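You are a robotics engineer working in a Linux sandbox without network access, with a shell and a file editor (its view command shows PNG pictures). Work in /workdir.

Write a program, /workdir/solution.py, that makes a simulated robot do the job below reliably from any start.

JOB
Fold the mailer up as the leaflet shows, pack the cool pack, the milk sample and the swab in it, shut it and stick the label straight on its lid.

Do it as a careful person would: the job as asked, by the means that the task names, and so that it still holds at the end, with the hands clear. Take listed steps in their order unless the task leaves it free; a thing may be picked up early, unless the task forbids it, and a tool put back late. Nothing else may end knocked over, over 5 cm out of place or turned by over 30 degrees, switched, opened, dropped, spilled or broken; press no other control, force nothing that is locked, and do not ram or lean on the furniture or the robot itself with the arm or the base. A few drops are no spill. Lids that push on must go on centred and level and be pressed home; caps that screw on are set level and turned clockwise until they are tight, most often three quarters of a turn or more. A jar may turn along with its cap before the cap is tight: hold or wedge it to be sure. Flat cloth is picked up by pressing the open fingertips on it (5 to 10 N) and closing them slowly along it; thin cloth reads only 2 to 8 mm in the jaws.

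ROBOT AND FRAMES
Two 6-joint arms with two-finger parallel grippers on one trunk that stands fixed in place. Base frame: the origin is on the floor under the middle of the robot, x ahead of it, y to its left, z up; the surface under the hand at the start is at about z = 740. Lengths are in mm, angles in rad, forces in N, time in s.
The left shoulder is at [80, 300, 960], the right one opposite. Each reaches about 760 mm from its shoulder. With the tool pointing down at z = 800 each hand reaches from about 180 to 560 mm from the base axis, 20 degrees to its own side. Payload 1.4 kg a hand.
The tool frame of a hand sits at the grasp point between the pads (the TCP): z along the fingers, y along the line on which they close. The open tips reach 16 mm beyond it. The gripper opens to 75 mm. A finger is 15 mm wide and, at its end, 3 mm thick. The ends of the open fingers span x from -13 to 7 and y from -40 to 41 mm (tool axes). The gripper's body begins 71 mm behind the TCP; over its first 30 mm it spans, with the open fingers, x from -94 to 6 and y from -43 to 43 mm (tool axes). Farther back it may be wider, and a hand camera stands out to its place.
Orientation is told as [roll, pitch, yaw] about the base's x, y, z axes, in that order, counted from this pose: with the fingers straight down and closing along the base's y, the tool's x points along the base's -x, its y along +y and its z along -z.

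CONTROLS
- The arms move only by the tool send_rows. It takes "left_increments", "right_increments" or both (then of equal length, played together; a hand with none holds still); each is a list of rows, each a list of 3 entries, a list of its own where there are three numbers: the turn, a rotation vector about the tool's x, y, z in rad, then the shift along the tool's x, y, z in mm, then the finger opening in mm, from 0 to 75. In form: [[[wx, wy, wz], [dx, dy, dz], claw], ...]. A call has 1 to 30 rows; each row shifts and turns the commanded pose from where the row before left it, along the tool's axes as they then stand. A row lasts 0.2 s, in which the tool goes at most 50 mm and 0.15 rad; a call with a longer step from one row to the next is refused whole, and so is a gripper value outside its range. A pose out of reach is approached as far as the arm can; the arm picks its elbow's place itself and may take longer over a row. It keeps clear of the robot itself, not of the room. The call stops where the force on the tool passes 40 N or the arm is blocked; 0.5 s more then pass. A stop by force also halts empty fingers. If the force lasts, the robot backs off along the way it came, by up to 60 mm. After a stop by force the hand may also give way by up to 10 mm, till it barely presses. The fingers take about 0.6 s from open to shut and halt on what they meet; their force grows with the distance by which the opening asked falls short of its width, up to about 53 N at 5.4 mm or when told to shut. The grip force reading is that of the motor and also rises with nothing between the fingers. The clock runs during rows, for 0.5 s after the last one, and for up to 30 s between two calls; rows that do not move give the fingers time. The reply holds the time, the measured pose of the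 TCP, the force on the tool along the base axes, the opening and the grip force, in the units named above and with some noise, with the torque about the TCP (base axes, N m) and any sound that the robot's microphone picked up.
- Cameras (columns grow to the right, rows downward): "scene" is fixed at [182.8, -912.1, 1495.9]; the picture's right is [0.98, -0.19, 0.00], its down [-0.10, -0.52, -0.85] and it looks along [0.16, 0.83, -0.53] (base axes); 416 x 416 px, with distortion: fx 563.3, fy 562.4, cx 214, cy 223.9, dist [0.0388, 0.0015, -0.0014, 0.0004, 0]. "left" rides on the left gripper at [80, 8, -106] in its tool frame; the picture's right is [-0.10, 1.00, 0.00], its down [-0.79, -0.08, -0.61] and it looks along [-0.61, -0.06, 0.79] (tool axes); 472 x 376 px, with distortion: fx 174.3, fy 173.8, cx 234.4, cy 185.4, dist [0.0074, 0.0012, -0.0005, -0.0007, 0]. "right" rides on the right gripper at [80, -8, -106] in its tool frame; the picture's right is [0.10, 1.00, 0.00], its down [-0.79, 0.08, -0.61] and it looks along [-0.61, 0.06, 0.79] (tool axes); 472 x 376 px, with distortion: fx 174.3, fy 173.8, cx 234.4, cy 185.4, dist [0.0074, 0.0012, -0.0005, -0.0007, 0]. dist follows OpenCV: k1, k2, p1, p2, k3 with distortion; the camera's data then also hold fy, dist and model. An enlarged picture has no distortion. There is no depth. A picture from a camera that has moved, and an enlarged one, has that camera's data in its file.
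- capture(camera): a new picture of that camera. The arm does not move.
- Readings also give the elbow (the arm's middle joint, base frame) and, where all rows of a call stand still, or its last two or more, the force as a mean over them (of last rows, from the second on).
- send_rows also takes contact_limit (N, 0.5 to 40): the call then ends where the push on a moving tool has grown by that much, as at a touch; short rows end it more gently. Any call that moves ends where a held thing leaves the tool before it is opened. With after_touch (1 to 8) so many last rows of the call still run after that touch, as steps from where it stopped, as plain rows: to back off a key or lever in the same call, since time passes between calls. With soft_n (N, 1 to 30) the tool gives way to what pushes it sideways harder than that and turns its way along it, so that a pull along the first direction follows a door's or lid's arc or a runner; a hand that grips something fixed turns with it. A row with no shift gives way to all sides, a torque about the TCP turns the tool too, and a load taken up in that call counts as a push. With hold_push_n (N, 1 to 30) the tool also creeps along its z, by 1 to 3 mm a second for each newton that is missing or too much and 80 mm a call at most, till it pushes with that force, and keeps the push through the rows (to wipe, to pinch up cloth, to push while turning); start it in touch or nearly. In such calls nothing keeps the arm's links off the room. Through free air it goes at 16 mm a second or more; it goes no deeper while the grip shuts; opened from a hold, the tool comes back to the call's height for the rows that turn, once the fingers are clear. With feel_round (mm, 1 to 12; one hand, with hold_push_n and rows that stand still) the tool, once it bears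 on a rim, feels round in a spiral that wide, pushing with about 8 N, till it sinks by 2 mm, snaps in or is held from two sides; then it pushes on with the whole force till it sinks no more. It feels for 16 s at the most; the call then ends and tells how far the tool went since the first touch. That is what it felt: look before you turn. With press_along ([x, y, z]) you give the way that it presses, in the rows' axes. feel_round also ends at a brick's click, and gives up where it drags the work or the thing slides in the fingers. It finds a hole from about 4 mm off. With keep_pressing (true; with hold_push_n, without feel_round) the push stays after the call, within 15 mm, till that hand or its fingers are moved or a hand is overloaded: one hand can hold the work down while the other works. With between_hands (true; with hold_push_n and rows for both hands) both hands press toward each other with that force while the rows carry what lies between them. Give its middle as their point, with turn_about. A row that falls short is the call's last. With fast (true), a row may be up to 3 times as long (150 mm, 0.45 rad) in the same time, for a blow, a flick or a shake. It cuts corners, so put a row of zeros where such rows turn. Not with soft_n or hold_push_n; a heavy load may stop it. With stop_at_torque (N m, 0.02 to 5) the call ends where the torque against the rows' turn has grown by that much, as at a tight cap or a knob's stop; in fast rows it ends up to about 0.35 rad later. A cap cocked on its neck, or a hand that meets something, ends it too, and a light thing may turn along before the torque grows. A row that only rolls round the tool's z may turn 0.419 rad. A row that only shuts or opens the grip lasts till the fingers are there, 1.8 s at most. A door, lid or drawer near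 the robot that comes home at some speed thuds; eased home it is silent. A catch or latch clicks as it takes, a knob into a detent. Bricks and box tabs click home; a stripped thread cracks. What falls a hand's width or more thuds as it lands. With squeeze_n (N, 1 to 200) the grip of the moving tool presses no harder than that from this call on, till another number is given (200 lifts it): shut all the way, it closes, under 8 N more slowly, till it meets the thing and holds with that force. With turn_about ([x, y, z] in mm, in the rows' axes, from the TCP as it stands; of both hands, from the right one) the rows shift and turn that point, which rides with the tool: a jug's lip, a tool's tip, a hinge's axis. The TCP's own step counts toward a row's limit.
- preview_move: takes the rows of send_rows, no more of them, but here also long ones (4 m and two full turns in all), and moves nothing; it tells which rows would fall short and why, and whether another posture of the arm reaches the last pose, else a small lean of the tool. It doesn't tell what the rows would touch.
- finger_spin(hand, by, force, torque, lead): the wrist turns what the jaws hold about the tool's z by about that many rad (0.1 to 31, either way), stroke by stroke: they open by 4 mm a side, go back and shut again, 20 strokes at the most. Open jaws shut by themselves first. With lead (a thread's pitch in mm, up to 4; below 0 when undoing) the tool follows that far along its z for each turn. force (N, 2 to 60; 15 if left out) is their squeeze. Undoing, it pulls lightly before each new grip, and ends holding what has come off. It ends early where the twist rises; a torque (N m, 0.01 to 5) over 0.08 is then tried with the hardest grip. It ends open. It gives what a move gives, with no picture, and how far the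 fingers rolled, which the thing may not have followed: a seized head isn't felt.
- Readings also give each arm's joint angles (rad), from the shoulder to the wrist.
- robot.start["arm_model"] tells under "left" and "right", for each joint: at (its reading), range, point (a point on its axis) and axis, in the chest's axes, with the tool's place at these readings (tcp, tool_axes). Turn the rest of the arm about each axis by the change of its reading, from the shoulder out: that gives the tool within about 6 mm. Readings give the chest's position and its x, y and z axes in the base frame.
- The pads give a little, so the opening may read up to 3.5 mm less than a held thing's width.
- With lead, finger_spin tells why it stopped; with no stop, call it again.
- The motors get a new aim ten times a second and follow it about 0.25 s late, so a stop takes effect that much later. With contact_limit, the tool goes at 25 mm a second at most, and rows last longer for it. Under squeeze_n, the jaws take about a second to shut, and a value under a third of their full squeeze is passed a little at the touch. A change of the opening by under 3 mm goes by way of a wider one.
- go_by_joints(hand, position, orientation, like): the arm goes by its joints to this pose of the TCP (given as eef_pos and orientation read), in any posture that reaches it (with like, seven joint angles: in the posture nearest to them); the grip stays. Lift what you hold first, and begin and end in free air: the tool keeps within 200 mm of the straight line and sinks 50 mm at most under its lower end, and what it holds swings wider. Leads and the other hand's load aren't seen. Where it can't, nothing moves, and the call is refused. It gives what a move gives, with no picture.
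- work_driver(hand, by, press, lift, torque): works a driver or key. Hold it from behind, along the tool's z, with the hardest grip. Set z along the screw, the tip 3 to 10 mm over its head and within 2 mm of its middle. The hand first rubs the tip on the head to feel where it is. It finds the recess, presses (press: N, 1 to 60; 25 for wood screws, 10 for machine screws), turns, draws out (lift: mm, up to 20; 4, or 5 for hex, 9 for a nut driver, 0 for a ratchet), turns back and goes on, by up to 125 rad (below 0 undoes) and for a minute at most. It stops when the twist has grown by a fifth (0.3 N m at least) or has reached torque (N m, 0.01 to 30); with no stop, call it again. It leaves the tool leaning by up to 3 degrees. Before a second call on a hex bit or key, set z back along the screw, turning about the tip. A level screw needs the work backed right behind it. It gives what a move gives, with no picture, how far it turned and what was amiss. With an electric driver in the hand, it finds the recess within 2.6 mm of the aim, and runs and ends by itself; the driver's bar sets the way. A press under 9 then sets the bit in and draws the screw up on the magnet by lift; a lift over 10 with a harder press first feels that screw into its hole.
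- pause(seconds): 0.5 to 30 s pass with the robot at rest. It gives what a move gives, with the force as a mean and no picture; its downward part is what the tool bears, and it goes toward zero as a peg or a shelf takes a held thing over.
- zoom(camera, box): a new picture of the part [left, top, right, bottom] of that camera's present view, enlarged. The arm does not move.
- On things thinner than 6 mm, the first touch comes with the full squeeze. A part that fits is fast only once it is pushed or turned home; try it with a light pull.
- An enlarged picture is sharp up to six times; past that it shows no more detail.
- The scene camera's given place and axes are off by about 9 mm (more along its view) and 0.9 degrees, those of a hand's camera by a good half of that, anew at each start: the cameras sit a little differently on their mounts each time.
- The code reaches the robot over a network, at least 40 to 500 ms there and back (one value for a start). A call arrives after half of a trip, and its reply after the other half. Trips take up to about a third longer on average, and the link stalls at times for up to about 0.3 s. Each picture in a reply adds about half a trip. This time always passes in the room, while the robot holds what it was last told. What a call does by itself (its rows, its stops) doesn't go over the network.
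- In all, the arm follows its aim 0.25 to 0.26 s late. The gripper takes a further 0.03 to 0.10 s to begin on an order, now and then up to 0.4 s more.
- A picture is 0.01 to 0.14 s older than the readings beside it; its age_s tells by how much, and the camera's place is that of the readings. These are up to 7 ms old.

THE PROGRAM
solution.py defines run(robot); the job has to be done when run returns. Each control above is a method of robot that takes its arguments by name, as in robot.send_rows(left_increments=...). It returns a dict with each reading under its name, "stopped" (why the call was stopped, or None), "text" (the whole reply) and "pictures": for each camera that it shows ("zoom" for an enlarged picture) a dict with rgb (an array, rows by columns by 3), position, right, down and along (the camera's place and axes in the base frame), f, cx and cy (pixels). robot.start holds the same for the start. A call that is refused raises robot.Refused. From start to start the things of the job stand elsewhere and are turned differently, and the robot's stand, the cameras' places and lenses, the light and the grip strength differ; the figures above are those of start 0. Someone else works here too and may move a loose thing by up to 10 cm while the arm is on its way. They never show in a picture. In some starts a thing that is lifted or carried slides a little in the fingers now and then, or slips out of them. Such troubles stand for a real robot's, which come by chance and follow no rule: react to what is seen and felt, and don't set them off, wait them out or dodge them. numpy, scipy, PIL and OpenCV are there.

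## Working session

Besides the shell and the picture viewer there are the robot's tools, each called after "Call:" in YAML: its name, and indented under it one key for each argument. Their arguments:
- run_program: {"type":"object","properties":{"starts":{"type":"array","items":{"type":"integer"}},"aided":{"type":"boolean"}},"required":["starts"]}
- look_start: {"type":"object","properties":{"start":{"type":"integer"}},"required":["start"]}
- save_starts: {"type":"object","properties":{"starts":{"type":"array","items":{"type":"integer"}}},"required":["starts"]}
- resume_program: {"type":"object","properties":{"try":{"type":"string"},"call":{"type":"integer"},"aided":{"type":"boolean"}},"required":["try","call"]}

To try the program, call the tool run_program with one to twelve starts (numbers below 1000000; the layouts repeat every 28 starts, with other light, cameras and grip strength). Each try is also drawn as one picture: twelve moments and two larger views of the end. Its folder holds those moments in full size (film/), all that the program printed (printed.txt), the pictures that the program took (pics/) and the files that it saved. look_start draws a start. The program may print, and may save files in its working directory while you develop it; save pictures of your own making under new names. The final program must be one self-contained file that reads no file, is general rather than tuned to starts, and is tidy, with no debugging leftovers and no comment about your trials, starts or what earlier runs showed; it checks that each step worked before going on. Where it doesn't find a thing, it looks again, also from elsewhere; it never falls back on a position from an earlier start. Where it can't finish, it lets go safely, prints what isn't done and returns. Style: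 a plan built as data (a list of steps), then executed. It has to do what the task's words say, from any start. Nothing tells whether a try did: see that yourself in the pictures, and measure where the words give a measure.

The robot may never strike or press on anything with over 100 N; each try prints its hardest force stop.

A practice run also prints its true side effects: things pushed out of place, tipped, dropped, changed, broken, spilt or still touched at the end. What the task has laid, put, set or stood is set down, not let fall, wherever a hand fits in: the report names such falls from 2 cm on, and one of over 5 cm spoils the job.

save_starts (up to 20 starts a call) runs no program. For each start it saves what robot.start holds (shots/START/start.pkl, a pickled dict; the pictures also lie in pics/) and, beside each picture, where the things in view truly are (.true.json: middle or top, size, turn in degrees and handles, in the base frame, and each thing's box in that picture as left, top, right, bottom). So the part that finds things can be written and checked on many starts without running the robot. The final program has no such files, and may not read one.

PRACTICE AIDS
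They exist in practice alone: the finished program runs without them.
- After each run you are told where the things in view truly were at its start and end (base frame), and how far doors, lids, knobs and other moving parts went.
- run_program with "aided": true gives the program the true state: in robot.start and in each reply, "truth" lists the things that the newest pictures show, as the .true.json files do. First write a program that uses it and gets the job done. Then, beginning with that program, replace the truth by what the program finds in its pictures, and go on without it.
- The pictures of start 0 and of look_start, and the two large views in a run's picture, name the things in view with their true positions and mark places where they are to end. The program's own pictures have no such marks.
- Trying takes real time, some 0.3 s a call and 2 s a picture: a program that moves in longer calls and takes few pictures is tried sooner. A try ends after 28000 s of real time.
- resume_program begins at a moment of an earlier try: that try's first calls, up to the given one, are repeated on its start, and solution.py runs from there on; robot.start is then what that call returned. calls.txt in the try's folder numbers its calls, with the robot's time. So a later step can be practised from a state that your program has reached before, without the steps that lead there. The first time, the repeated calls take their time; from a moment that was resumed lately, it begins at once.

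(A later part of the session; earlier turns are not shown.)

```bash
cd /workdir; cat src/e_vision.py
```

```text
# ---------------------------------------------------------------- seeing

USUAL_TINT = vec(0.02, 0, -0.08)
TABLE_GRID = lattice((60, -640), (900, 640), 5)
MID_TABLE = lattice((250, -440, TABLE), (600, 440, TABLE), 10).reshape(-1, 3)


def ramp(values, low, high):
    return ((values - low) / (high - low)).clip(0, 1)


class View:
    """A picture, the place of its camera, and the parts of it that the robot hides.

    Colours are logarithms, counted from the tint that this camera gives the card, and
    from the brightness that this picture gives the table.
    """

    def __init__(self, picture, place, tint=USUAL_TINT, slack=1.0):
        self.place, self.eye, self.tint, self.slack = place, place[:3, 3], tint, slack
        self.focal = vec(picture["f"], picture.get("fy", picture["f"]))
        self.centre = vec(picture["cx"], picture["cy"])
        self.distortion = picture.get("dist", np.zeros(5))
        logs = cv2.GaussianBlur(np.log(picture["rgb"].astype(np.float32) + 8), (0, 0), 0.6) - np.float32(tint)
        self.warmth = cv2.GaussianBlur(logs[..., 0] - logs[..., 2], (0, 0), 0.8)
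        self.hidden = np.zeros(self.warmth.shape, np.uint8)
        wood = self.overhead(self.warmth, MID_TABLE)[0] > 0.25
        table = self.read(logs[..., 1], self.project(MID_TABLE[wood])) if wood.sum() > 9 else logs[..., 1] - 0.3
        self.red, self.green, self.blue = cv2.split(logs - np.median(table))

    def move_to(self, place):
        self.place, self.eye = place, place[:3, 3]

    def local(self, points):
        return (points - self.eye) @ self.place[:3, :3]

    def pixels(self, local):
        k1, k2, p1, p2, k3 = self.distortion
        x, y = np.moveaxis(local[..., :2] / local[..., 2:].clip(1), -1, 0)
        r = (x * x + y * y).clip(None, 4)
        radial = 1 + r * (k1 + r * (k2 + r * k3))
        bent = np.stack([x * radial + 2 * p1 * x * y + p2 * (r + 2 * x * x),
                         y * radial + 2 * p2 * x * y + p1 * (r + 2 * y * y)], -1)
        return bent * self.focal + self.centre

    def project(self, points):
        return self.pixels(self.local(points))

    def read(self, image, pixels):
        return map_coordinates(image, np.moveaxis(pixels[..., ::-1], -1, 0), order=1, mode="nearest")

    def shows(self, pixels):
        inside = ((pixels > 2) & (pixels < np.subtract(self.hidden.shape[::-1], 3))).all(-1)
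        column, row = np.moveaxis(np.where(inside[..., None], pixels, 0).astype(int), -1, 0)
        return inside & (self.hidden[row, column] == 0)

    def hide(self, points, radius):
        local = self.local(points)
        local = local[local[:, 2] > 2 * radius]
        for (x, y), far in zip(self.pixels(local).clip(-5000, 5000), local):
            size = radius * self.focal[0] * norm(far) / far[2] ** 2
            cv2.circle(self.hidden, (int(x), int(y)), int(min(size, 300)) + 1, 1, -1)

    def colour(self, name):
        """How much each pixel is of this colour, from 0 to 1."""
        if name == "red":
            return ramp(self.red - self.green, 0.3, 0.6)
        if name == "green":
            return ramp(self.green - self.red, 0.1, 0.4) * ramp(self.green - self.blue, 0.03, 0.13)
        if name == "blue":
            return ramp(-self.warmth, 0.25, 0.6)
        if name == "wood":
            return ramp(self.warmth, 0.12, 0.32) * (1 - self.colour("red"))
        grey = (1 - ramp(abs(self.warmth), 0.15, 0.32)) * (1 - self.colour("green"))
        return grey * (ramp(self.green, -0.15, 0.1) if name == "pale" else ramp(-self.green, -0.1, 0.15))

    def tint_at(self, points):
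        pixels = self.project(points)
        pixels = pixels[self.shows(pixels)]
        return self.tint + [np.median(self.read(layer - self.green, pixels)) for layer in (self.red, self.green, self.blue)]

    def overhead(self, image, points):
        """What the picture has at these points of the room, and which of them it shows."""
        pixels = self.project(points)
        shown = self.shows(pixels)
        return self.read(image, pixels) * shown, shown


def overhead(views, image_of, grid, height):
    """What the views have, on average, at a level grid of points."""
    points = np.insert(grid, 2, height, -1)
    values, shown = np.sum([view.overhead(image_of(view), points) for view in views], 0)
    return values / (shown + 0.01)


def best_match(grid, maps, template, size, yaws):
    """Where on the grid and how turned a template fits the maps best, and how well (1 at the most)."""
    step = grid[1, 0, 0] - grid[0, 0, 0]
    square = step * lattice((-(size // step),) * 2, (size // step,) * 2, 1)
    found = []
    for yaw in yaws:
        scores = np.min([cv2.filter2D(np.float32(layer), -1, np.float32(kernel / kernel.clip(0).sum()))
                         for layer, kernel in zip(maps, template(square @ about(UP, yaw)[:2, :2]))], 0)
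        found.append((scores.max(), *grid[np.unravel_index(scores.argmax(), scores.shape)], yaw))
    score, x, y, yaw = max(found)
    return on_table(x, y, yaw), score


def find_blank(views):
    def template(points):
        card = (panel_at(points) >= 0).astype(np.uint8)
        return [2.5 * card - 1.5 * cv2.dilate(card, np.ones((13, 13)))]

    card = overhead(views, lambda view: (view.colour("pale") - view.colour("wood")) / 2, TABLE_GRID, TABLE)
    return best_match(TABLE_GRID, [card], template, 330, range(-180, 180, 4))


def mark_template(mark, points, soft):
    """Above zero just inside the mark's outline, below zero just outside it."""
    depth = mark.distance(points) / soft
    return -depth * np.exp(-depth ** 2 / 2) if mark.outlined else 1.0 * (depth < 0)


def find_marks(view, marks, level, allowed):
    """Roughly where, on the allowed cells of the table, a thing with these coloured marks is."""
    maps = [allowed * overhead([view], lambda view: view.colour(mark.colour), TABLE_GRID, level + mark.height)
            for mark in marks]
    size = 20 + max(abs(mark.middle) + mark.length / 2 for mark in marks)
    place, score = best_match(TABLE_GRID, maps, lambda points: [mark_template(mark, points, 8) for mark in marks],
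                              size, [0] if marks[0].round else range(-180, 180, 10))
    return pose(UP * (level - TABLE)) @ place, score


def fit_marks(views, marks, place, steps=(6, 4, 2, 1)):
    """Moves a thing's place, by ever smaller steps, till its marks fit best.  Also tells how well."""
    images = {(view, mark): view.colour(mark.colour) for view in views for mark in marks}

    def scores(mark, places, step):
        points = lattice((-70, -70), (120, 70), max(step, 1.5)).reshape(-1, 2)
        points = points[abs(mark.distance(points)) < 3 * step]
        weights = mark_template(mark, points, 1.2 * step)
        points = (np.c_[points, np.tile((mark.height, 1), (len(points), 1))] @ places.swapaxes(1, 2))[..., :3]
        kept = [weights * view.shows(view.project(points[len(points) // 2])) for view in views]
        fit = sum(view.read(images[view, mark], view.project(points)) @ own for view, own in zip(views, kept))
        return fit / max(np.clip(kept, 0, None).sum(), weights.clip(0).sum() / 2)

    for step in steps:
        turns = 0 if marks[0].round else 2
        shifts = step * lattice((-2, -2, -turns), (2, 2, turns), 1).reshape(-1, 3)
        places = np.array([place @ pose((x, y, 0), about(UP, yaw)) for x, y, yaw in shifts])
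        place = places[sum(scores(mark, places, step) for mark in marks if mark.outlined).argmax()]
    return place, min(scores(mark, place[None], 4)[0] for mark in marks)


def find_leaflet(views):
    """The middle of the leaflet's foot."""
    def template(points):
        ahead, aside = np.moveaxis(points, -1, 0)
        return [((abs(aside) < 215) & (0 < ahead) & (ahead < 40)) * 2.0 - ((abs(aside) < 250) & (abs(ahead) < 40))]

    pale = overhead(views, lambda view: 0.5 - view.colour("wood"), TABLE_GRID, TABLE)
    return best_match(TABLE_GRID, [pale * (TABLE_GRID[..., 0] > 530)], template, 260, range(-6, 7, 2))[0]


def find_table_edge(views):
    """The x at which the table's wood begins."""
    def like_table(view):
        return view.colour("wood") * (1 - ramp(abs(view.green), 0.25, 0.5))

    rows = overhead(views, like_table, TABLE_GRID[:70, 40:-40], TABLE).mean(1)
    return TABLE_GRID[gaussian_filter1d(rows, 1.5, order=1).argmax(), 0, 0]


def edge_offsets(view, edges, reach):
    """How far across each edge, within reach mm, the picture has one, and the trust in it."""
    pixels = view.project(edges.point)
    step = view.project(edges.point + edges.across) - pixels
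    scale = np.linalg.norm(step, axis=1)[:, None]
    offsets = np.linspace(-1, 1, 33) * (reach + 1.5 / scale)
    profile = view.read(view.blue - 0.6 * view.warmth, pixels[:, None] + offsets[..., None] * step[:, None])
    fall = -gaussian_filter1d(profile, 1.2, axis=1, order=1)
    peak = np.maximum(fall, -0.6 * fall * ~edges.lone[:, None]).argmax(1)
    offset = offsets[np.arange(len(peak)), peak]
    inner, outer = (pixels + offset[:, None] * step + side * 2.5 * step / scale for side in (-1, 1))
    contrast = abs(view.read(view.blue, inner) - view.read(view.blue, outer))
    on_wood = view.read(view.warmth, outer + 1.5 * step / scale) > 0.22
    trust = np.where(on_wood, edges.lone, 0.3 * (contrast / 0.15 - 0.3).clip(0, 1))
    valid = (peak > 0) & (peak < 32) & (view.read(view.warmth, inner - step / scale) < 0.22) & view.shows(inner) & view.shows(outer)
    return offset, trust * valid * (view.local(edges.point)[:, 2] > 40), 1 / scale[:, 0]


def fit_mailer(box, views, spread, reaches=(9, 6, 4, 3, 2, 2)):
    """Fits the mailer's place and folds, and within their slack the cameras, to the edges seen.

    spread tells by how much each may be off: x, y and yaw, then each panel's fold.  Returns
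    the fitted mailer, what is left of the spread, and the number of edge points that agree.
    """
    spread = np.r_[spread, np.outer([view.slack for view in views], [0.22] * 3 + [0.9] * 3).ravel()] + 1e-4
    change, own = np.zeros(len(spread)), 3 + len(NAMES)
    for reach in reaches:
        frames, rows = box.frames(), []
        axes = np.array([F[:3, :3] @ cross(panel.out, UP) for F, panel in zip(frames, PANELS.values())])
        hinges = np.array([apply(F, panel.hinge) for F, panel in zip(frames, PANELS.values())])
        for number, view in enumerate(views):
            edges = box.edges(view.eye, frames)
            offset, trust, grain = edge_offsets(view, edges, reach)
            moment = np.radians(cross(edges.point, edges.across))
            J = np.zeros((len(offset), len(spread)))
            J[:, :2] = edges.across[:, :2]
            J[:, 2] = np.radians(cross(edges.point - box.place[:3, 3], edges.across)[:, 2])
            J[:, 3:own] = (moment @ axes.T - edges.across @ np.radians(cross(axes, hinges)).T) * box.MOVED_BY[edges.panel]
            J[:, own + 6 * number:][:, :6] = -np.c_[np.radians(cross(edges.point - view.eye, edges.across)), edges.across]
            rows.append((J, offset, trust, np.hypot(grain / 2, reach / 4)))
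        J, offset, trust, noise = map(np.concatenate, zip(*rows))
        move = np.zeros(len(spread))
        for scale in (3, 2, 1.5, 1.5):
            weight = trust / (1 + ((offset - J @ move) / noise / scale) ** 2) ** 2 / (2 * noise) ** 2
            information = J.T @ (J * weight[:, None]) + np.diag(spread ** -2)
            move = np.linalg.solve(information, J.T @ (weight * offset) - change * spread ** -2)
        change += move
        box = Mailer(on_table(*box.place[:2, 3] + move[:2], heading(box.place) + move[2]),
                     {name: box.angles[name] + turn for name, turn in zip(NAMES, move[3:own])})
        for view, shift in zip(views, move[own:].reshape(-1, 6)):
            view.move_to(pose(view.eye + shift[3:], about(shift[:3], 1) @ view.place[:3, :3]))
    left = np.sqrt(np.diag(np.linalg.inv(information)))[:own]
    return box, left, (trust * (abs(offset - J @ move) < 2 * noise)).sum()


def agreement(box, views, panels=NAMES):
    """How many points on the edges of these panels the views bear out, and how many they should."""
    frames, found, expected = box.frames(), 0, 0
    for view in views:
        edges = box.edges(view.eye, frames, panels)
        offset, trust, _ = edge_offsets(view, edges, 5)
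        found += trust @ np.exp(-(offset / 2.5) ** 2 / 2)
        expected += view.shows(view.project(edges.point)) @ np.where(edges.lone, 1, 0.15)
    return found, expected


def outline_fit(view, edges, motions, soft):
    """How well the mailer's outline fits a view after each of these motions of the mailer."""
    card, score = gaussian_filter(view.colour("pale") - view.colour("wood"), 2), 0
    for side in (-1, 1):
        points = (edges.point + soft * side * edges.across)[edges.lone][::2]
        pixels = view.project(points @ motions[:, :3, :3].swapaxes(1, 2) + motions[:, None, :3, 3])
        score = score - side * (view.read(card, pixels) * view.shows(pixels)).sum(1)
    return score


def seek_mailer(box, views, far, step):
    """Where within far mm the mailer's outline fits best."""
    shifts = lattice((-far, -far, -far / 4), (far, far, far / 4), 1)[::step, ::step, ::step // 2].reshape(-1, 3)
    places = np.tile(box.place, (len(shifts), 1, 1))
    places[:, :2, 3] += shifts[:, :2]
    places[:, :3, :3] = Rotation.from_rotvec(shifts[:, 2:] * UP, degrees=True).as_matrix() @ box.place[:3, :3]
    scores = sum(outline_fit(view, box.edges(view.eye), places @ inverse(box.place), step) for view in views)
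    return Mailer(places[scores.argmax()], box.angles)


def swivel_to_blank(view, box):
    """Turns a camera that may be off by some degrees till the blank's outline fits roughly."""
    turns = np.tile(np.eye(4), (1089, 1, 1))
    turns[:, :3, :3] = Rotation.from_rotvec(1.6 * lattice((-5, -5, -4), (5, 5, 4), 1).reshape(-1, 3), degrees=True).as_matrix()
    scores = outline_fit(view, box.edges(view.eye), view.place @ turns @ inverse(view.place), 7)
    view.move_to(view.place @ inverse(turns[scores.argmax()]))


FINGERTIPS = np.array([(4.6, -39.75, 15.5), (4.6, 39.75, 15.5)])


def find_fingertips(view, mount):
    """The pixels of the two open fingertips, seen against card."""
    grey, tips = view.green, []
    for x, y in view.pixels(apply(inverse(mount), FINGERTIPS)).astype(int):
        left, top = max(x - 45, 0), max(y - 60, 0)
        patch = grey[top:y + 100, left:x + 45]
        dark = patch < (np.median(patch[:20]) + np.percentile(patch[-30:], 25)) / 2
        _, parts = cv2.connectedComponents(cv2.morphologyEx(dark.astype(np.uint8), cv2.MORPH_OPEN, np.ones((5, 5))))
        rows, columns = np.nonzero(parts == np.bincount(parts[-1], minlength=2)[1:].argmax() + 1)
        if not len(rows) or rows.min() < 10:
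            raise Trouble("the fingertips don't stand out")
        tips.append((left + columns[rows < rows.min() + 5].mean(), top + rows.min() - 0.5))
    return np.array(tips)


def calibrate(place, sightings, tips):
    """Finds each arm's faults, and the blank's place.

    sightings: (arm, joint readings, camera's pose in the blank's frame); tips: arm -> (view, pixels).
    Returns the blank's place, and by how many mm each sighting is off.
    """
    arms = list({arm: None for arm, _, _ in sightings})
    weights = [arm.weight(q) for arm, q, _ in sightings]
    known = {}

    def unpack(x):
        blank = on_table(*place[:2, 3] + 30 * x[:2], heading(place) + 5 * x[2])
        return blank, dict(zip(arms, FAULTS_USUAL + FAULTS_SPREAD * x[3:].reshape(len(arms), -1)))

    def cameras(arm, faults):
        key = arm, faults.tobytes()
        if key not in known:
            known[key] = [arm.camera(q, faults, weight) for (own, q, _), weight in zip(sightings, weights) if own is arm]
        return known[key]

    seen = np.array([camera for arm in arms for own, _, camera in sightings if own is arm])

    def misfits(x):
        blank, faults = unpack(x)
        off = np.linalg.inv(blank @ seen) @ np.concatenate([cameras(arm, faults[arm]) for arm in arms])
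        turn = np.c_[off[:, 2, 1], off[:, 0, 2], off[:, 1, 0]]
        aside = off[:, :3, 3] + cross(turn, vec(0, -110, 240))
        return np.c_[turn / 0.003, aside / 0.6]

    def residuals(x):
        faults = unpack(x)[1]
        at_tips = [view.pixels(apply(inverse(arm.mount @ twist(faults[arm][6:12])), FINGERTIPS)) - pixels
                   for arm, (view, pixels) in tips.items()]
        return np.r_[misfits(x).ravel(), np.ravel(at_tips) / 0.7, x]

    x = np.zeros(3 + 24 * len(arms))
    for loss in ("soft_l1", "cauchy"):
        x = least_squares(residuals, x, loss=loss, f_scale=2, ftol=1e-3, max_nfev=15).x
    blank, faults = unpack(x)
    for arm in arms:
        arm.faults = faults[arm]
    return blank, np.linalg.norm(misfits(x)[:, 3:], axis=1) * 0.6
```

```bash
cd /workdir; cat src/f_bench.py; cat dev/h.py
```

```text
# ---------------------------------------------------------------- keeping track

class Bench:
    """What is known of the things on the table, and the looking that keeps it true."""

    def __init__(self, robot):
        self.rig = Rig(robot)
        self.left, self.right, self.arm = self.rig.left, self.rig.right, self.rig.arm
        self.tint = dict.fromkeys(("left", "right", "scene"), USUAL_TINT)
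        self.box = self.label = self.leaflet = self.edge = None
        self.items, self.packed, self.views, self.unsure = {}, {}, [], {}

    def fixtures(self):
        """Points on the leaflet and on the label feeder, or wherever they may be."""
        if self.label is None:
            low = lattice((150, -620, TABLE + 78), (750, 560, TABLE + 78), 18).reshape(-1, 3)
            return np.vstack([low] + [apply(on_table(585, y, 0), LEAFLET) for y in (-300, 100)])
        return np.vstack([apply(self.leaflet, LEAFLET), apply(self.label, FEEDER)])

    def obstacles(self, but=None):
        places = self.items | {name: self.box.place @ place for name, place in self.packed.items()}
        items = [apply(place, ITEMS[name].points()) for name, place in places.items() if name != but]
        return np.vstack([self.fixtures()] + items + ([self.box.points()] if self.box else []))

    def travel(self, arm, goal, grip=None, but=None):
        """Takes a hand to goal by a free route; an idle hand in its way is parked first."""
        grip, partner = arm.grip if grip is None else grip, self.arm[-arm.side]
        if not partner.engaged and self.rig.crowded(arm, goal, grip):
            self.park(partner)
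        try:
            self.rig.travel(arm, goal, grip, self.obstacles(but))
        except NoRoute:
            if partner.engaged:
                raise
            self.park(partner)
            self.rig.travel(arm, goal, grip, self.obstacles(but))

    def go_to_any(self, arm, tips):
        """Takes a hand to the first of these poses that is free and within its reach."""
        things = cKDTree(self.obstacles())
        for tip in tips:
            with suppress(NoRoute):
                if arm.reaches(tip, 3, arm.grip) and arm.gap(tip, arm.grip, things) > 16:
                    return self.travel(arm, tip)
        raise NoRoute(f"the {arm.name} hand has nowhere to look from")

    def park(self, arm):
        self.rig.travel(arm, pose((330, 300 * arm.side, 950), stance()), arm.grip, self.obstacles())

    def masked(self, view):
        for arm in self.arm.values():
            tip = self.rig.tip(arm)
            view.hide(apply(tip, arm.hand(self.rig.width(arm))), 10)
            view.hide(arm.links(tip), 45)
        return view

    def view(self, arm, points=None, slack=1):
        """A new view from a hand's camera, enlarged as far as still holds the points."""
        q, lens, frame = arm.joints(self.rig.read(arm)), self.rig.lens[arm.name], None
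        if points is not None:
            local, size = apply(inverse(arm.camera(q)), points), vec(*lens["rgb"].shape[1::-1])
            pixels = (local[:, :2] / local[:, 2:].clip(20) * lens["f"] + (lens["cx"], lens["cy"])).clip(0, size)
            half = size / 2 * np.clip(((np.ptp(pixels, axis=0) + 24) / size).max(), 0.25, 1)
            middle = ((pixels.min(0) + pixels.max(0)) / 2).clip(half, size - half)
            frame = np.r_[middle - half, middle + half].round()
        picture = self.rig.picture(arm.name, frame)
        q = arm.joints(camera_place(picture) @ inverse(arm.mount))
        return self.masked(View(picture, arm.camera(q), self.tint[arm.name], slack))

    def scene_view(self):
        picture = self.rig.picture("scene")
        return self.masked(View(picture, camera_place(picture), self.tint["scene"]))

    def view_from(self, arm, tips, points=None):
        self.go_to_any(arm, tips)
        return self.view(arm, points)

    def find_mailer(self):
        views = [self.scene_view()] + [self.view(arm) for arm in self.arm.values()]
        for arm in (self.left, self.right, None):
            place, score = find_blank(views)
            if score > 0.3:
                self.box = Mailer(place)
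                return
            if arm:
                views.append(self.view_from(arm, [pose((340, 190 * arm.side, 960), stance(0, 0, 15 * arm.side))]))
        raise Trouble("the mailer isn't to be seen")

    def stations(self, arm, count):
        """Poses from which a hand sees the blank, as unlike each other as they can be."""
        chance, things, found = np.random.default_rng(arm.side + 1), cKDTree(self.obstacles()), []
        for _ in range(500):
            yaw, lean_u, lean_v = chance.uniform((-100, -42, -12), (65, 22, 50))
            target = apply(self.box.place, chance.uniform((-30, -50, 0), (90, 50, 0)))
            tip = arm.sighting(target, stance(yaw * arm.side, lean_u, lean_v * arm.side), chance.uniform(260, 380))
            if tip[2, 3] > TABLE + 100 and len(found) < 4 * count and arm.reaches(tip, 7, 75):
                if arm.gap(tip, 75, things) > 24 and not self.rig.crowded(arm, tip, 75):
                    found.append(arm.posture(tip))
        chosen = [arm.posture(arm.aim)]
        while len(chosen) <= min(count, len(found)):
            chosen.append(max(found, key=lambda q: min(norm(q - other) for other in chosen)))
        q = chosen.pop(0)
        while chosen:
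            q = chosen.pop(np.linalg.norm(np.subtract(chosen, q), axis=1).argmin())
            yield arm.tip_at(q)

    def sight_blank(self, arm):
        """Where the camera is, going by the blank alone: a view, or None if that doesn't fit."""
        view = self.view(arm, slack=25)
        swivel_to_blank(view, self.box)
        if fit_mailer(self.box, [view], np.zeros(20), (20, 14, 9, 6, 4, 3, 2, 2))[2] < 35:
            return None
        self.tint[arm.name] = (self.tint[arm.name] + view.tint_at(self.box.points())) / 2
        return view

    def sight_fingertips(self, arm):
        spot = apply(self.box.place, 20 * U) - 45 * U
        self.travel(arm, pose(spot + 105 * UP, stance()), 75)
        self.rig.move({arm: [At(spot + 65 * UP), At()]})
        view = self.view(arm, apply(self.rig.tip(arm), lattice((-30, -55, 0), (30, 55, 0), 10).reshape(-1, 3)))
        self.rig.move({arm: [At(spot + 105 * UP)]})
        return view, find_fingertips(view, arm.mount)

    def calibrate_arms(self):
        """Learns how far the arms' readings are off, with the flat blank as the measure."""
        self.find_mailer()
        sightings, tips, self.views = [], {}, []
        for arm in self.arm.values():
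            self.park(self.arm[-arm.side])
            for tip in self.stations(arm, 17):
                with suppress(NoRoute):
                    self.rig.travel(arm, tip, 75, self.obstacles())
                    if view := self.sight_blank(arm):
                        self.views.append(view)
                        sightings.append((arm, arm.joints(self.rig.read(arm)), inverse(self.box.place) @ view.place))
            if sum(own is arm for own, _, _ in sightings) < 10:
                raise Trouble(f"the {arm.name} camera has seen too little of the blank")
            tips[arm] = self.sight_fingertips(arm)
        self.box.place, misfits = calibrate(self.box.place, sightings, tips)
        for view, (_, _, camera) in zip(self.views, sightings):
            view.move_to(self.box.place @ camera)
        for arm in self.arm.values():
            arm.aim = self.rig.tip(arm)
            self.rig.move({arm: [At()]})
        if np.percentile(misfits, 70) > 3.5:
            raise Trouble("the views of the blank don't agree")

    def scan(self, arm, attempt=0):
        """Views of the table on this arm's side; from other places at each attempt."""
        s, shift = arm.side, 35 * vec(sin(120 * attempt), cos(120 * attempt) - 1)
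        return [self.view_from(arm, [pose((*(vec(x, y) + shift) * (1, s), z), stance(yaw * s, lean)) for z in (975, 950, 925)])
                for x, y, yaw, lean in ((400, 200, -80, -5), (370, 420, -85, 0), (450, 290, 0, -12))]

    def search(self, views, marks, level):
        """Roughly where a thing with these marks stands, anywhere before the leaflet."""
        ahead, aside, _ = np.moveaxis(apply(inverse(self.leaflet), np.insert(TABLE_GRID, 2, TABLE, -1)), -1, 0)
        allowed = (TABLE_GRID[..., 0] > self.edge - 30) & ((ahead < 0) | (abs(aside) > 260))
        return max((find_marks(view, marks, level, allowed) for view in views), key=lambda found: found[1])

    def survey_table(self):
        """Finds the table's edge, the leaflet, the label and the things to pack."""
        left, right = self.scan(self.left), self.scan(self.right)
        views = left + right + self.views[::3]
        self.leaflet, self.edge = find_leaflet(views), find_table_edge(views)
        self.label = self.inspect(self.right, "label", self.search(right, LABEL_MARKS, LABEL_LEVEL)[0])
        for name, item in ITEMS.items():
            place, score = self.search(left, item.marks, TABLE)
            self.items[name] = place if score > 0.35 else self.inspect(self.left, name, place)

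    def inspect(self, arm, name, place):
        """The exact place of the label or an item, seen from close by; if it has gone, it is sought."""
        marks, level = (ITEMS[name].marks, TABLE) if name in ITEMS else (LABEL_MARKS, LABEL_LEVEL)
        for attempt in range(4):
            if attempt:
                place = self.search(self.scan(arm, attempt - 1), marks, level)[0]
            bearing = np.degrees(np.arctan2(place[1, 3] - 300 * arm.side, place[0, 3] - 60))
            tips = [arm.sighting(place[:3, 3], about(UP, bearing) @ stance(yaw * arm.side, lean, 0), far)
                    for lean in (8, -5, -18, -30) for yaw in (0, -80) for far in (240, 290)]
            with suppress(NoRoute):
                view = self.view_from(arm, tips, apply(place, block(190, 190, 30, 60)))
                place, score = fit_marks([view], marks, place)
                if score > 0.45:
                    return place
        raise Trouble(f"the {name} isn't to be seen")

    def box_views(self):
        """Views of the mailer from the hands that are free, each from its own side."""
        free = [arm for arm in self.arm.values() if not arm.engaged]
        middle = pose(self.box.place[:3, 3], about(UP, np.clip(wrap(heading(self.box.place)), -15, 15)))
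        for arm in free:
            s = arm.side
            self.go_to_any(arm, [middle @ pose((u, v * s, z), stance(0, lean, 15 * s)) for z in (150, 185)
                                 for u, lean in ((0, 0), (25, 6), (-40, -8), (55, 10)) for v in (185, 150, 225)])
        return [self.view(arm, self.box.points()) for arm in free]

    def expect(self, flap, angle, least, most):
        """Notes where a flap is likely to be, and between which angles the next look has to seek it."""
        self.box.angles[flap] = angle
        self.unsure[flap] = [{flap: other} for other in np.arange(least, most + 1, 5)]

    def look(self, far=0):
        """Brings the mailer's place and folds up to date; it may have gone as far as this, in mm."""
        for far in (far, 120):
            if self.track(views := self.box_views(), far):
                self.unsure = {}
                return views
        raise Trouble("the mailer isn't as it should be")

    def track(self, views, far):
        box = self.box
        if far:
            box = seek_mailer(box, views, far, max(int(far / 14), 4))
        spread = np.r_[8, 8, 3, 0, [12 if name in self.unsure else 3 for name in NAMES[1:]]]
        box = Mailer(fit_mailer(box, views, spread, (12, 8, 5))[0].place, box.angles)
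        for flap in NAMES:
            if len(self.unsure.get(flap, ())) > 1:
                box = max((box.bent(shape) for shape in self.unsure[flap]),
                          key=lambda guess: np.dot(agreement(guess, views, offspring(flap)), (1, -0.25)))
        box = fit_mailer(box, views, spread, (6, 4, 3, 2, 2))[0]
        found, expected = agreement(box, views)
        if found > 0.4 * expected:
            self.box = box
        return self.box is box
"""development harness: logs against the truth"""
import sys,os,pickle,re,traceback,inspect,time,glob,copy
sys.path.insert(0,'/workdir/dev')
from sol import *
import sol
np.set_printoptions(precision=1,suppress=True,linewidth=200)
TN={'mailer front wall':'front','mailer back wall':'back','mailer lid':'lid','mailer tuck flap':'tuck'}
for n,s in(('left',1),('right',-1)):
    for a,b in(('front ear','front ear'),('back ear','back ear'),('lid wing','wing'),('outer wall','outer'),('wall top','top'),('inner wall','inner')): TN[f'mailer {n} {a}']=(b,s)
def short(k): return k if isinstance(k,str) else 'lr'[k[1]<0]+''.join(w[0] for w in k[0].split())
LOG=None
def log(*a):
    global LOG
    if LOG is None: LOG=open('log.txt','w')
    print(re.sub(r'\[ ','[',re.sub(' +',' ',' '.join(map(str,a)))).replace('. ',' ').replace('.]',']'),file=LOG,flush=True)
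def true_place(tr):
    A=[];B=[]
    for t in tr:
        k=TN.get(t['name'])
        if k and PANELS[k].parent=='floor': A.append(PANELS[k].hinge[:2]); B.append(t['pivot'][:2])
    if len(A)<2:
        m=[t for t in tr if t['name']=='mailer']
        return on_table(*m[0]['centre'][:2],m[0]['yaw']+90) if m else None
    A=np.array(A);B=np.array(B,float); a=A-A.mean(0); b=B-B.mean(0); th=np.arctan2((a[:,0]*b[:,1]-a[:,1]*b[:,0]).sum(),(a*b).sum())
    return on_table(*(B.mean(0)-rot([0,0,th])[:2,:2]@A.mean(0)),np.degrees(th))
def xyy(D): return '(%.1f,%.1f,%.1f)'%(D[0,3],D[1,3],heading(D))
class DevRig(Rig):
    n=0; job=None; ang={}; things={}; P=None; shown={}; gauge=np.eye(4); chop=0; last=None; verbose=1
    def absorb(s,r):
        if r.get('truth'):
            tr=r['truth']; s.ang={**s.ang,**{TN[t['name']]:t['now'] for t in tr if t['name'] in TN}}
            s.things={**s.things,**{t['name']:t for t in tr if t['name'] not in TN}}
            P=true_place(tr)
            if P is not None: s.P=P
    def call(s,name,**k):
        s.n+=1
        try: r=Rig.call(s,name,**k)
        except Trouble as e: s.n-=0; log('   REFUSED',e); raise
        s.absorb(r)
        if name!='preview_move':
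            ex=[l for l in r['text'].split('\n') if not l.startswith(('left_','right_','time','chest','stops so far','left joints','right joints'))]
            if ex and 'time' in r and name in('send_rows','pause'): log('   !!',str(ex)[:200])
        return r
    def picture(s,*a):
        s.last=Rig.picture(s,*a); return s.last
    def true_box(s): return Mailer(s.gauge@s.P,s.ang)
    def true_thing(s,n):
        t=s.things[n]; return s.gauge@pose((*t['centre'][:2],t['centre'][2]-(ITEMS[n].height/2 if n in ITEMS else 0)),about(UP,t['yaw']+90*(n=='label')))
    def state(s):
        new={k:v for k,v in s.ang.items() if abs(v-s.shown.get(k,0))>1.5}
        o=' '.join(f'{short(k)}={v:.0f}' for k,v in new.items()); s.shown={**s.shown,**new}
        if s.P is not None and s.job.box:
            D=inverse(s.job.box.place)@s.gauge@s.P
            if norm(D[:2,3])>2 or abs(heading(D))>1.2: o='M(%.0f,%.0f,%.0f) '%(D[0,3],D[1,3],heading(D))+o
        m=s.things.get('mailer')
        if m and m['tilt']: o=f"t{m['tilt']} "+o
        return o
    def move(s,paths,*a,**k):
        n=max(map(len,paths.values())); fs=[]; f=sys._getframe(1)
        while f and len(fs)<7: fs.append(f.f_code.co_name); f=f.f_back
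        if s.chop and n>s.chop and 'travel' not in fs[:2]:
            for i in range(0,n,s.chop): s.move({h:p[i:i+s.chop] or [At()] for h,p in paths.items()},*a,**k)
            return
        tag=[f for f in fs if f not in('go','both','move','play')][0]
        try: Rig.move(s,paths,*a,**k)
        finally:
            j=s.job
            if j.box and j.label is not None and s.verbose:
                old=s.shown; st=s.state()
                if tag not in('travel','lift_off') or old!=s.shown: log(s.n,tag,*[f"{a.name[0]}{j.where(a)[:3,3].round()}e{(j.where(a)-j.aimed(a))[:3,3].round()}"+(f"g{s.width(a)}" if a.grip>0 or s.width(a)>.3 else '') for a in paths],'|',st)
sol.Rig=DevRig
class Dev(Job):
    kept=[]
    def view(s,arm,*a,**k):
        v=Job.view(s,arm,*a,**k); v.raw=(s.rig.n,arm.name,{k:x for k,x in s.rig.last.items()},v.place.copy(),v.tint,v.slack,np.packbits(v.hidden)); return v
    def dump(s,tag,views,**more):
        r=s.rig; pickle.dump(dict(views=[v.raw for v in views if hasattr(v,'raw')],ang=r.ang,P=r.P,gauge=r.gauge,things=r.things,**more),open(f'{tag}{r.n:04d}.pkl','wb'))
    def save(s,tag=''):
        r=s.rig.robot; rd=s.rig.reading; s.rig.robot=None; s.rig.reading=None
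        pickle.dump(s,open(f'state{s.rig.n}.pkl','wb')); s.rig.robot=r; s.rig.reading=rd; log('=====',s.rig.n,tag,'t=%.0f cpu=%.0f'%(rd['time'],time.process_time()))
BRIEF=None
def brief(*a):
    global BRIEF
    if BRIEF is None: BRIEF=open('brief.txt','w')
    print(*a,file=BRIEF,flush=True); log('##',*a)
class Watch(Dev):
    """the real job, compared with the truth; cheat mends what the eyes get wrong"""
    cheat=1
    def calibrate_arms(s):
        Dev.calibrate_arms(s); r=s.rig
        if r.P is not None: r.gauge=s.box.place@inverse(r.P); brief('gauge',xyy(inverse(r.P)@s.box.place))
    def survey_table(s):
        Dev.survey_table(s); s.views=[]; brief('edge',s.edge,'leaflet',xyy(s.leaflet),*[n[:4]+xyy(inverse(s.rig.true_thing(n))@P) for n,P in s.items.items() if n in s.rig.things])
    def scan(s,*a):
        v=Dev.scan(s,*a); s.dump('scan',v); return v
    def inspect(s,arm,n,place):
        P=Dev.inspect(s,arm,n,place); r=s.rig
        if n in r.things:
            T=r.true_thing(n); brief(' ',r.n,'inspect',n,xyy(inverse(T)@P),'moved %.0f'%norm((P-place)[:2,3]))
            if s.cheat and norm((T-P)[:2,3])>12: brief('  FIX'); return T
        return P
    def track(s,views,far):
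        prior=copy.deepcopy(s.box); s.dump('look',views,prior=prior,unsure=s.unsure,far=far); t=time.time(); ok=Dev.track(s,views,far); r=s.rig
        if r.P is None: return ok
        T=r.true_box(); D=inverse(T.place)@s.box.place; bad={k:s.box.angles[k]-T.angles[k] for k in NAMES if abs(s.box.angles[k]-T.angles[k])>(8 if k[0] in('top','inner') else 4)}
        fix=s.cheat and (not ok or norm(D[:2,3])>4 or abs(heading(D))>2.5 or any(abs(bad.get(k,0))>10 for k in s.unsure))
        brief(' ',r.n,'look','' if ok else 'UNSURE',xyy(D),'drift%.0f'%norm((T.place-prior.place)[:2,3]),' '.join(f'{short(k)}={T.angles[k]:.0f}' for k in s.unsure),'| err',' '.join(f'{short(k)}{v:+.0f}' for k,v in bad.items()),'FIX'*bool(fix))
        if fix: s.box=T; return True
        return ok
    def slide(s,route): brief(' ',s.rig.n,'slide to',xyy(route[-1])); Dev.slide(s,route)
    def carry(s,n,g):
        Dev.carry(s,n,g)
        if n in s.rig.things: brief(' ',s.rig.n,'carried',n,xyy(s.items[n]),'err',xyy(inverse(s.items[n])@s.rig.true_thing(n)),'tilt',s.rig.things[n]['tilt'])
def play_plan(j,first=0,last=99):
    sol.print=lambda *a:brief('  TROUBLE',j.rig.n,blame()[:230])
    for i,st in list(enumerate(PLAN))[first:last]:
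        if i>1: j.save(f'before {i}')
        brief(i,st.words,'@',j.rig.n)
        if not j.perform(st): brief('GAVE UP'); break
    j.stand_back(); r=j.rig
    if r.P is not None:
        T=r.true_box(); brief('END cpu%.0f'%time.process_time(),' '.join(f'{short(k)}={v:.0f}' for k,v in T.angles.items()),*[n[:4]+xyy(inverse(T.place)@r.true_thing(n)) for n in [*ITEMS,'label'] if n in r.things])
def unraw(raw):
    n,name,p,place,white,slack,hid=raw; v=View(p,place.copy(),white-white[1],slack); v.hidden=np.unpackbits(hid)[:v.red.size].reshape(v.red.shape); v.rgb=p['rgb']; v.name=name; return v
def begin(robot,state=None,cls=Dev):
    if state:
        j=pickle.load(open(glob.glob(f'/workdir/runs/{state[0]}*/state{state[1]}.pkl')[0],'rb')); j.rig.robot=robot; j.rig.reading=robot.start; j.__class__=cls; return j
    j=cls(robot); j.rig.job=j; j.rig.absorb(robot.start); return j
def blame(): return ''.join(traceback.format_exc().splitlines(True)[-1:]).strip()+' @ '+' < '.join(f'{f.name}:{f.lineno}' for f in traceback.extract_tb(sys.exc_info()[2])[::-1])
def guarded(f):
    def run(robot):
        try: f(robot)
        except Exception: brief('CRASH',blame())
    return run
```

```bash
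cd /workdir; cat src/g_hands.py
```

```text
# ---------------------------------------------------------------- handling

def poses(*entries):
    """Poses that a step needs: (side, fingertips' place, stance, opening), in the mailer's frame."""
    return [(side, pose(p, R), grip) for side, p, R, grip in entries]


WORK_PLACES = sorted(lattice((280, -30, -15), (460, 135, 45), 5)[::2, ::3].reshape(-1, 3).tolist(),
                     key=lambda p: abs(p[0] - 375) / 6 + abs(p[1] - 10) / 10 + abs(p[2]))
SPARE_PLACES = lattice((260, 200), (560, 400), 20).reshape(-1, 2)


class Hands(Bench):
    """Ways of pressing, lifting, folding, sliding and carrying; places are in the mailer's frame."""

    def where(self, arm):
        return inverse(self.box.place) @ self.rig.tip(arm)

    def aimed(self, arm):
        return inverse(self.box.place) @ arm.aim

    def go(self, arm, path, step=30):
        self.rig.move({arm: path}, self.box.place, step)

    def both(self, first, second, pairs, step):
        self.rig.move(dict(zip((first, second), zip(*pairs))), self.box.place, step)

    def reach(self, arm, p, R, grip=0):
        self.travel(arm, self.box.place @ pose(p, R), grip)
        arm.engaged = True

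    def press(self, arm, p, R, force):
        """Sets the shut fingertips on p and presses down."""
        self.reach(arm, p + 14 * UP, R)
        self.go(arm, [At(p), At(p - 2 * UP, push=-force * UP)], 6)

    def lift_off(self, arm, height=25):
        p = self.aimed(arm)[:3, 3]
        self.go(arm, [At(p + 2 * UP, push=NONE), At(p + height * UP)], 15)
        arm.engaged = False

    def pinch(self, arm, p, R, depth=35, grip=26):
        """Grips a panel from its edge."""
        self.reach(arm, p - depth * R[:, 2], R, grip)
        self.go(arm, [At(p), At(grip=0), At(), At(), At()], 10)
        if self.rig.width(arm) < 0.8:
            raise Trouble(f"the {arm.name} hand missed the card")

    def release(self, arm, grip=24, depth=40):
        """Opens the fingers and draws them back along themselves."""
        M = self.aimed(arm)
        self.go(arm, [At(grip=grip, push=NONE), At(), At(), At(M[:3, 3] - depth * M[:3, 2] + 10 * UP)], 12)
        arm.engaged = False

    def let_go(self):
        """Frees both hands from whatever they are at."""
        for arm in self.arm.values():
            if arm.engaged:
                arm.load, width = NO_POINTS, self.rig.width(arm)
                with suppress(Trouble):
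                    self.release(arm, min(width + 16, 75) if width > 0.8 else 0, 50)
                arm.engaged = False

    # ------------------------------------------------------------ folding

    def settle(self, arm, p, along):
        """Makes up for what the soft arm has fallen short of p along a direction."""
        for _ in range(2):
            short = (p - self.where(arm)[:3, 3]) @ along
            if short < 1:
                break
            self.go(arm, [At(self.aimed(arm)[:3, 3] + along * min(short, 8)), At()], 6)

    def prise(self, arm, holder, out, hinge, reach, R, top, thrust):
        """Lifts an edge off the table: a finger thrusts against it and rises with it.

        A lift that slips still leaves the edge a little higher, for a deeper bite at the next.
        """
        weight, edge = holder.push @ self.box.place[:3, :3], hinge + out * (reach + 2.5)

        def at(z):
            force = np.interp(z / reach, [0.3, 0.75], [thrust, thrust / 2.2])
            p = hinge + out * (np.sqrt(reach ** 2 - z ** 2) + 2.5 - 0.45 * force) + UP * z
            down = max(force * (z / reach - 0.2), 0) if z else 4.5
            return At(p, push=-out * force - UP * down), At(push=weight + 0.8 * force * out)

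        self.reach(arm, edge + 6 * out + 14 * UP, R)
        for _ in range(3):
            self.go(arm, [At(edge + 6 * out + UP), At(edge + 5 * out, push=-6 * UP),
                          At(edge, push=-2 * out - 4.5 * UP)], 5)
            self.both(arm, holder, [at(0)], 4)
            self.both(arm, holder, [at(z) for z in spaced(0, top, 3.5)[1:]] + [(At(), At())] * 4, 8)
            held = (self.where(arm)[:3, 3] - at(top)[0].p) @ out > -5
            self.both(arm, holder, [(At(at(top)[0].p + 8 * out, push=NONE), At(push=weight)),
                                    (At(edge + 8 * out + UP * top), At())], 8)
            if held:
                break
        self.lift_off(arm)
        self.lift_off(holder)

    def touching(self, arm, box, flap, spot, R, bite=0, grip=0):
        """Where the fingertips just bear on the outside of a flap; if open, the inner one does.

        A flap that still slopes outward is pushed by its edge, which clings to the
        finger: the tips then keep bite below it.
        """
        panel, F = PANELS[flap], box.frame(flap)
        aside = panel.out * (grip / 2 + 1.25 if grip else 0)
        points = arm.fingers(grip, fine=True) @ R.T + aside
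        if bite and F[:3, :3] @ panel.out @ panel.out > 0:
            shift = (points[abs(points[:, 2] - bite) < 1.2] @ -panel.out).max()
            return apply(F, vec(*spot, 0) + panel.out * bite) - UP * bite + panel.out * shift + aside
        p = apply(F, (*spot, 0))
        points = apply(inverse(F), p + points[points @ panel.out < grip / 2] if grip else p + points)
        return p - F[:3, 2] * points[within(panel.outline, points), 2].max() + aside

    def bearing(self, arm, flap, angle, spot, R, rest=None, bite=0):
        """The waypoint that holds a flap at this angle against its crease."""
        panel, box = PANELS[flap], self.box.bent({flap: angle})
        F = box.frame(flap)[:3, :3]
        sprung = 0 if rest is None else np.clip(angle - rest + 4, 0, 10 + 0.36 * angle)
        force = CREASE_STIFFNESS * panel.crease * sprung / ((vec(*spot, 0) - panel.hinge) @ panel.out)
        push = force * F @ (UP - panel.out * (np.interp(angle, [30, 70, 90], [2, 1, 0]) if bite else 0))
        return At(self.touching(arm, box, flap, spot, R, bite) + push * (0.4, 0.4, 0.1), R, 0, push)

    def crease(self, arm, flap, spot, stance_at, peak, bite=0, dwell=6, run_up=9):
        """Pushes a flap round to peak, holds it there and lets it spring back."""
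        rest = self.box.angles[flap]
        start, sprung = max(rest, 18) if bite else rest, max(0.6 * peak, min(rest, peak))

        def at(angle, loaded=True):
            return self.bearing(arm, flap, angle, spot, stance_at(angle), rest if loaded else None, bite)

        first = at(start, False)
        back = PANELS[flap].out if bite and rest < 90 else -self.box.frame(flap)[:3, 2]
        self.reach(arm, first.p + run_up * back + UP * max(14 - first.p[2], 0), first.R)
        self.expect(flap, sprung, -30, 130)
        self.go(arm, [At(first.p + 9 * back), first] + [at(a) for a in spaced(start, peak, 8)[1:]] + [At()], 8)
        self.settle(arm, at(peak).p, unit(at(peak).push))
        self.rig.wait(dwell)
        self.go(arm, [at(a, False) for a in spaced(peak, max(peak * 0.55 - 12, rest - 5), 12)], 12)

    # ------------------------------------------------------------ sliding the mailer

    def fixture_gap(self):
        """A measure of how far the mailer, as it is folded now, would be from the leaflet and the feeder."""
        footprint, things = self.box.footprint(40), self.fixtures()
        things = cKDTree(things[things[:, 2] < TABLE + 15, :2])
        return lambda place: min(things.query(apply(place, footprint)[:, :2], distance_upper_bound=30)[0].min(), 30)

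    def work_place(self, needs):
        """Where the mailer should lie for the hands to take these poses: where it is, if that will do."""
        gap, lying, things = self.fixture_gap(), self.box.footprint(8), cKDTree(self.fixtures())

        def margins(place):
            yield (apply(place, lying)[:, 0].min() - self.edge) / 4
            yield gap(place) - 10
            for s, tip, grip in needs:
                arm = self.arm[s]
                yield arm.slack(arm.joints(place @ tip @ inverse(TCP_TO_TIP)), grip).min()
                yield arm.gap(place @ tip, grip, things) - 12

        best, most = self.box.place, min(margins(self.box.place)) + 3
        for place in (on_table(*numbers) for numbers in WORK_PLACES if most < 3):
            if all(margin > most + 0.5 for margin in margins(place)):
                best, most = place, min(margins(place))
        return best

    def slide_route(self, goal):
        """Places from here to goal, 20 degrees apart at most, that swerve round the fixtures."""
        gap, start = self.fixture_gap(), self.box.place
        swerves = sorted(lattice((-150, -150, 0), (150, 150, 0), 10).reshape(-1, 3), key=norm)
        short, routes = wrap(heading(goal) - heading(start)), []
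        for turn in (short, short - 360 * np.sign(short)) if abs(short) > 120 else (short,):
            route, cost = [], abs(turn)
            for t in np.linspace(0, 1, 2 + int(max(abs(turn) / 20, norm((goal - start)[:3, 3]) / 80)))[1:-1]:
                place = on_table(*(start + (goal - start) * t)[:2, 3], heading(start) + turn * t)
                swerve = next((swerve for swerve in swerves if gap(pose(swerve) @ place) > 16), swerves[-1])
                route, cost = route + [pose(swerve) @ place], cost + norm(swerve)
            routes.append((cost, route + [goal]))
        return min(routes, key=lambda found: found[0])[1]

    def slide(self, route):
        """Slides the mailer through these places under two fingertips."""
        angles, yaw = self.box.angles, wrap(heading(blend(self.box.place, route[-1], 0.5)))
        spot = vec(0, 106, CARD) if angles["outer", 1] < 30 else vec(0, 86, 63) if angles["lid"] < 60 else vec(0, 66, 64)
        turn, lean = about(UP, -yaw * (abs(yaw) > 35)), -np.clip((self.box.place[0, 3] - 400) / 7, 0, 20)
        grips = {arm: pose(turn @ (spot * (1, s, 1)), turn @ stance(0, lean, 14 * s)) for s, arm in self.arm.items()}
        for arm, grip in grips.items():
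            self.press(arm, grip[:3, 3] + UP, grip[:3, :3], 5)
        paths = {arm: [] for arm in grips}
        for here, there in zip([self.box.place] + route, route):
            for arm, grip in grips.items():
                A, B = here @ grip, there @ grip
                paths[arm] += [At(A[:3, 3] - UP, push=3 * unit(B[:3, 3] - A[:3, 3]) - 5 * UP), At(B[:3, 3] - UP, B[:3, :3])]
        self.rig.move({arm: path + [At(push=-4 * UP)] for arm, path in paths.items()}, step=8)
        self.box.place = route[-1]
        for arm in grips:
            self.lift_off(arm)
        self.look(far=32)

    def make_ready(self, needs):
        """Brings the mailer to where the hands can take these poses, with nothing in their way."""
        for _ in range(10):
            goal = self.work_place(needs)
            route = [] if goal is self.box.place else self.slide_route(goal)
            self.clear_away([self.box.place] + route)
            if not route:
                return
            self.slide(route[:2] if abs(wrap(heading(goal) - heading(self.box.place))) > 45 else route)
        raise Trouble("the mailer won't slide to where it can be worked on")

    # ------------------------------------------------------------ carrying

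    def clear_away(self, places):
        """Sets aside the items that would be in the way of the mailer at any of these places."""
        footprint = self.box.footprint(70)
        swept = np.vstack([apply(place, footprint) for place in places])
        for name in list(self.items):
            if cKDTree(swept[:, :2]).query(apply(self.items[name], ITEMS[name].points())[:, :2])[0].min() < 40:
                self.carry(name, self.spare_places(name, swept))

    def spare_places(self, name, swept):
        """Free places for an item, well off the points swept; the best come first."""
        others = [apply(place, ITEMS[other].points()) for other, place in self.items.items() if other != name]
        swept, others = cKDTree(swept[:, :2]), cKDTree(np.vstack(others + [self.fixtures()])[:, :2])

        def cost(place):
            points = apply(place, ITEMS[name].points()[::4])[:, :2]
            gaps = swept.query(points)[0].min(), others.query(points)[0].min(), points[:, 0].min() - self.edge
            return 20 * (vec(65, 45, 25) - gaps).clip(0).sum() + place[1, 3] + abs(place[0, 3] - 400) / 2

        return sorted((on_table(x, y, 0) for x, y in SPARE_PLACES), key=cost)[:40]

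    def grasp_for(self, name, goals):
        """The roomiest grip that takes an item from where it lies and sets it down at the first goal it can."""
        item, arm, things = ITEMS[name], self.left, self.obstacles(name)
        tall = cKDTree(things[things[:, 2] > TABLE + 70])
        around = cKDTree(things[things[:, 2] > TABLE + 1])
        grasps, takes = item.grasps(), {}

        def tightness(tip, grip, rise, low):
            path = [pose(UP * height) @ tip for height in (0, rise / 2, rise)]
            if not all(arm.reaches(M, 4, grip) for M in path[::2]):
                return np.inf
            return sum(max(0, room - min(arm.gap(M, grip, near) for M in path))
                       for near, room in ((low, 10), (tall, 26)))

        for goal in goals:
            best, least, inside = None, 30, cKDTree(things[things[:, 2] > goal[2, 3] + 1])
            for number, (grasp, cost) in enumerate(grasps):
                if cost < least and number not in takes:
                    takes[number] = cost + tightness(self.items[name] @ grasp, item.width + 20, 60, around)
                for turn in item.turns if takes.get(number, np.inf) < least else ():
                    put = goal @ pose(R=about(UP, turn))
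                    total = takes[number] + tightness(put @ grasp, item.width + 8, 76, inside)
                    if total < least:
                        best, least = (grasp, put), total - 0.5
            if best:
                return best
        raise Trouble(f"there is no way to grip the {name}")

    def approach(self, name, goals):
        """Brings the open hand over an item, and makes sure from there that it still lies so."""
        item, arm = ITEMS[name], self.left
        for _ in range(3):
            self.items[name] = self.inspect(arm, name, self.items[name])
            grasp, put = self.grasp_for(name, goals)
            self.travel(arm, pose(60 * UP) @ self.items[name] @ grasp, item.width + 20)
            view = self.view(arm, apply(self.items[name], block(150, 110, 30, 60)))
            place, score = fit_marks([view], item.marks, self.items[name], (3, 2, 1))
            if score > 0.4 and norm((place - self.items[name])[:3, 3]) < 12:
                self.items[name] = blend(place, self.items[name], 0.3)
                return grasp, put
        raise Trouble(f"the {name} isn't where it was seen")

    def holds(self, name):
        return abs(self.rig.width(self.left) - ITEMS[name].width) < 7

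    def carry(self, name, goals):
        """Picks an item up and sets it down at one of the goals; if it slips out, it is picked up anew."""
        item, arm, rig = ITEMS[name], self.left, self.rig
        for _ in range(4):
            grasp, put = self.approach(name, goals)
            take, place = self.items[name] @ grasp, put @ grasp
            arm.engaged = True
            rig.move({arm: [At(take[:3, 3], take[:3, :3]), At(), At(grip=item.width), At(grip=0), At(), At(), At()]},
                     step=8, squeeze_n=25)
            rig.move({arm: [At(take[:3, 3] + 25 * UP)]}, step=12)
            if self.holds(name):
                arm.load = apply(inverse(grasp), item.points())
                over = pose((*place[:2, 3], TABLE + (78 if put[2, 3] > TABLE + 1 else 20) + grasp[2, 3]), place[:3, :3])
                self.travel(arm, over, 0, but=name)
            if delivered := self.holds(name):
                rig.move({arm: [At(place[:3, 3] + 8 * UP), At()]}, step=10)
                rig.move({arm: [At(place[:3, 3], push=-3 * UP), At()]}, step=3)
                self.items[name] = put
            arm.load, here = NO_POINTS, arm.aim[:3, 3]
            rig.move({arm: [At(grip=item.width + 8, push=NONE), At(), At()]}, squeeze_n=200)
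            rig.move({arm: [At(here + 20 * UP), At(vec(*here[:2], max(here[2] + 20, TABLE + 85)))]}, step=12)
            arm.engaged = False
            if delivered:
                return
        raise Trouble(f"the {name} keeps slipping")
```

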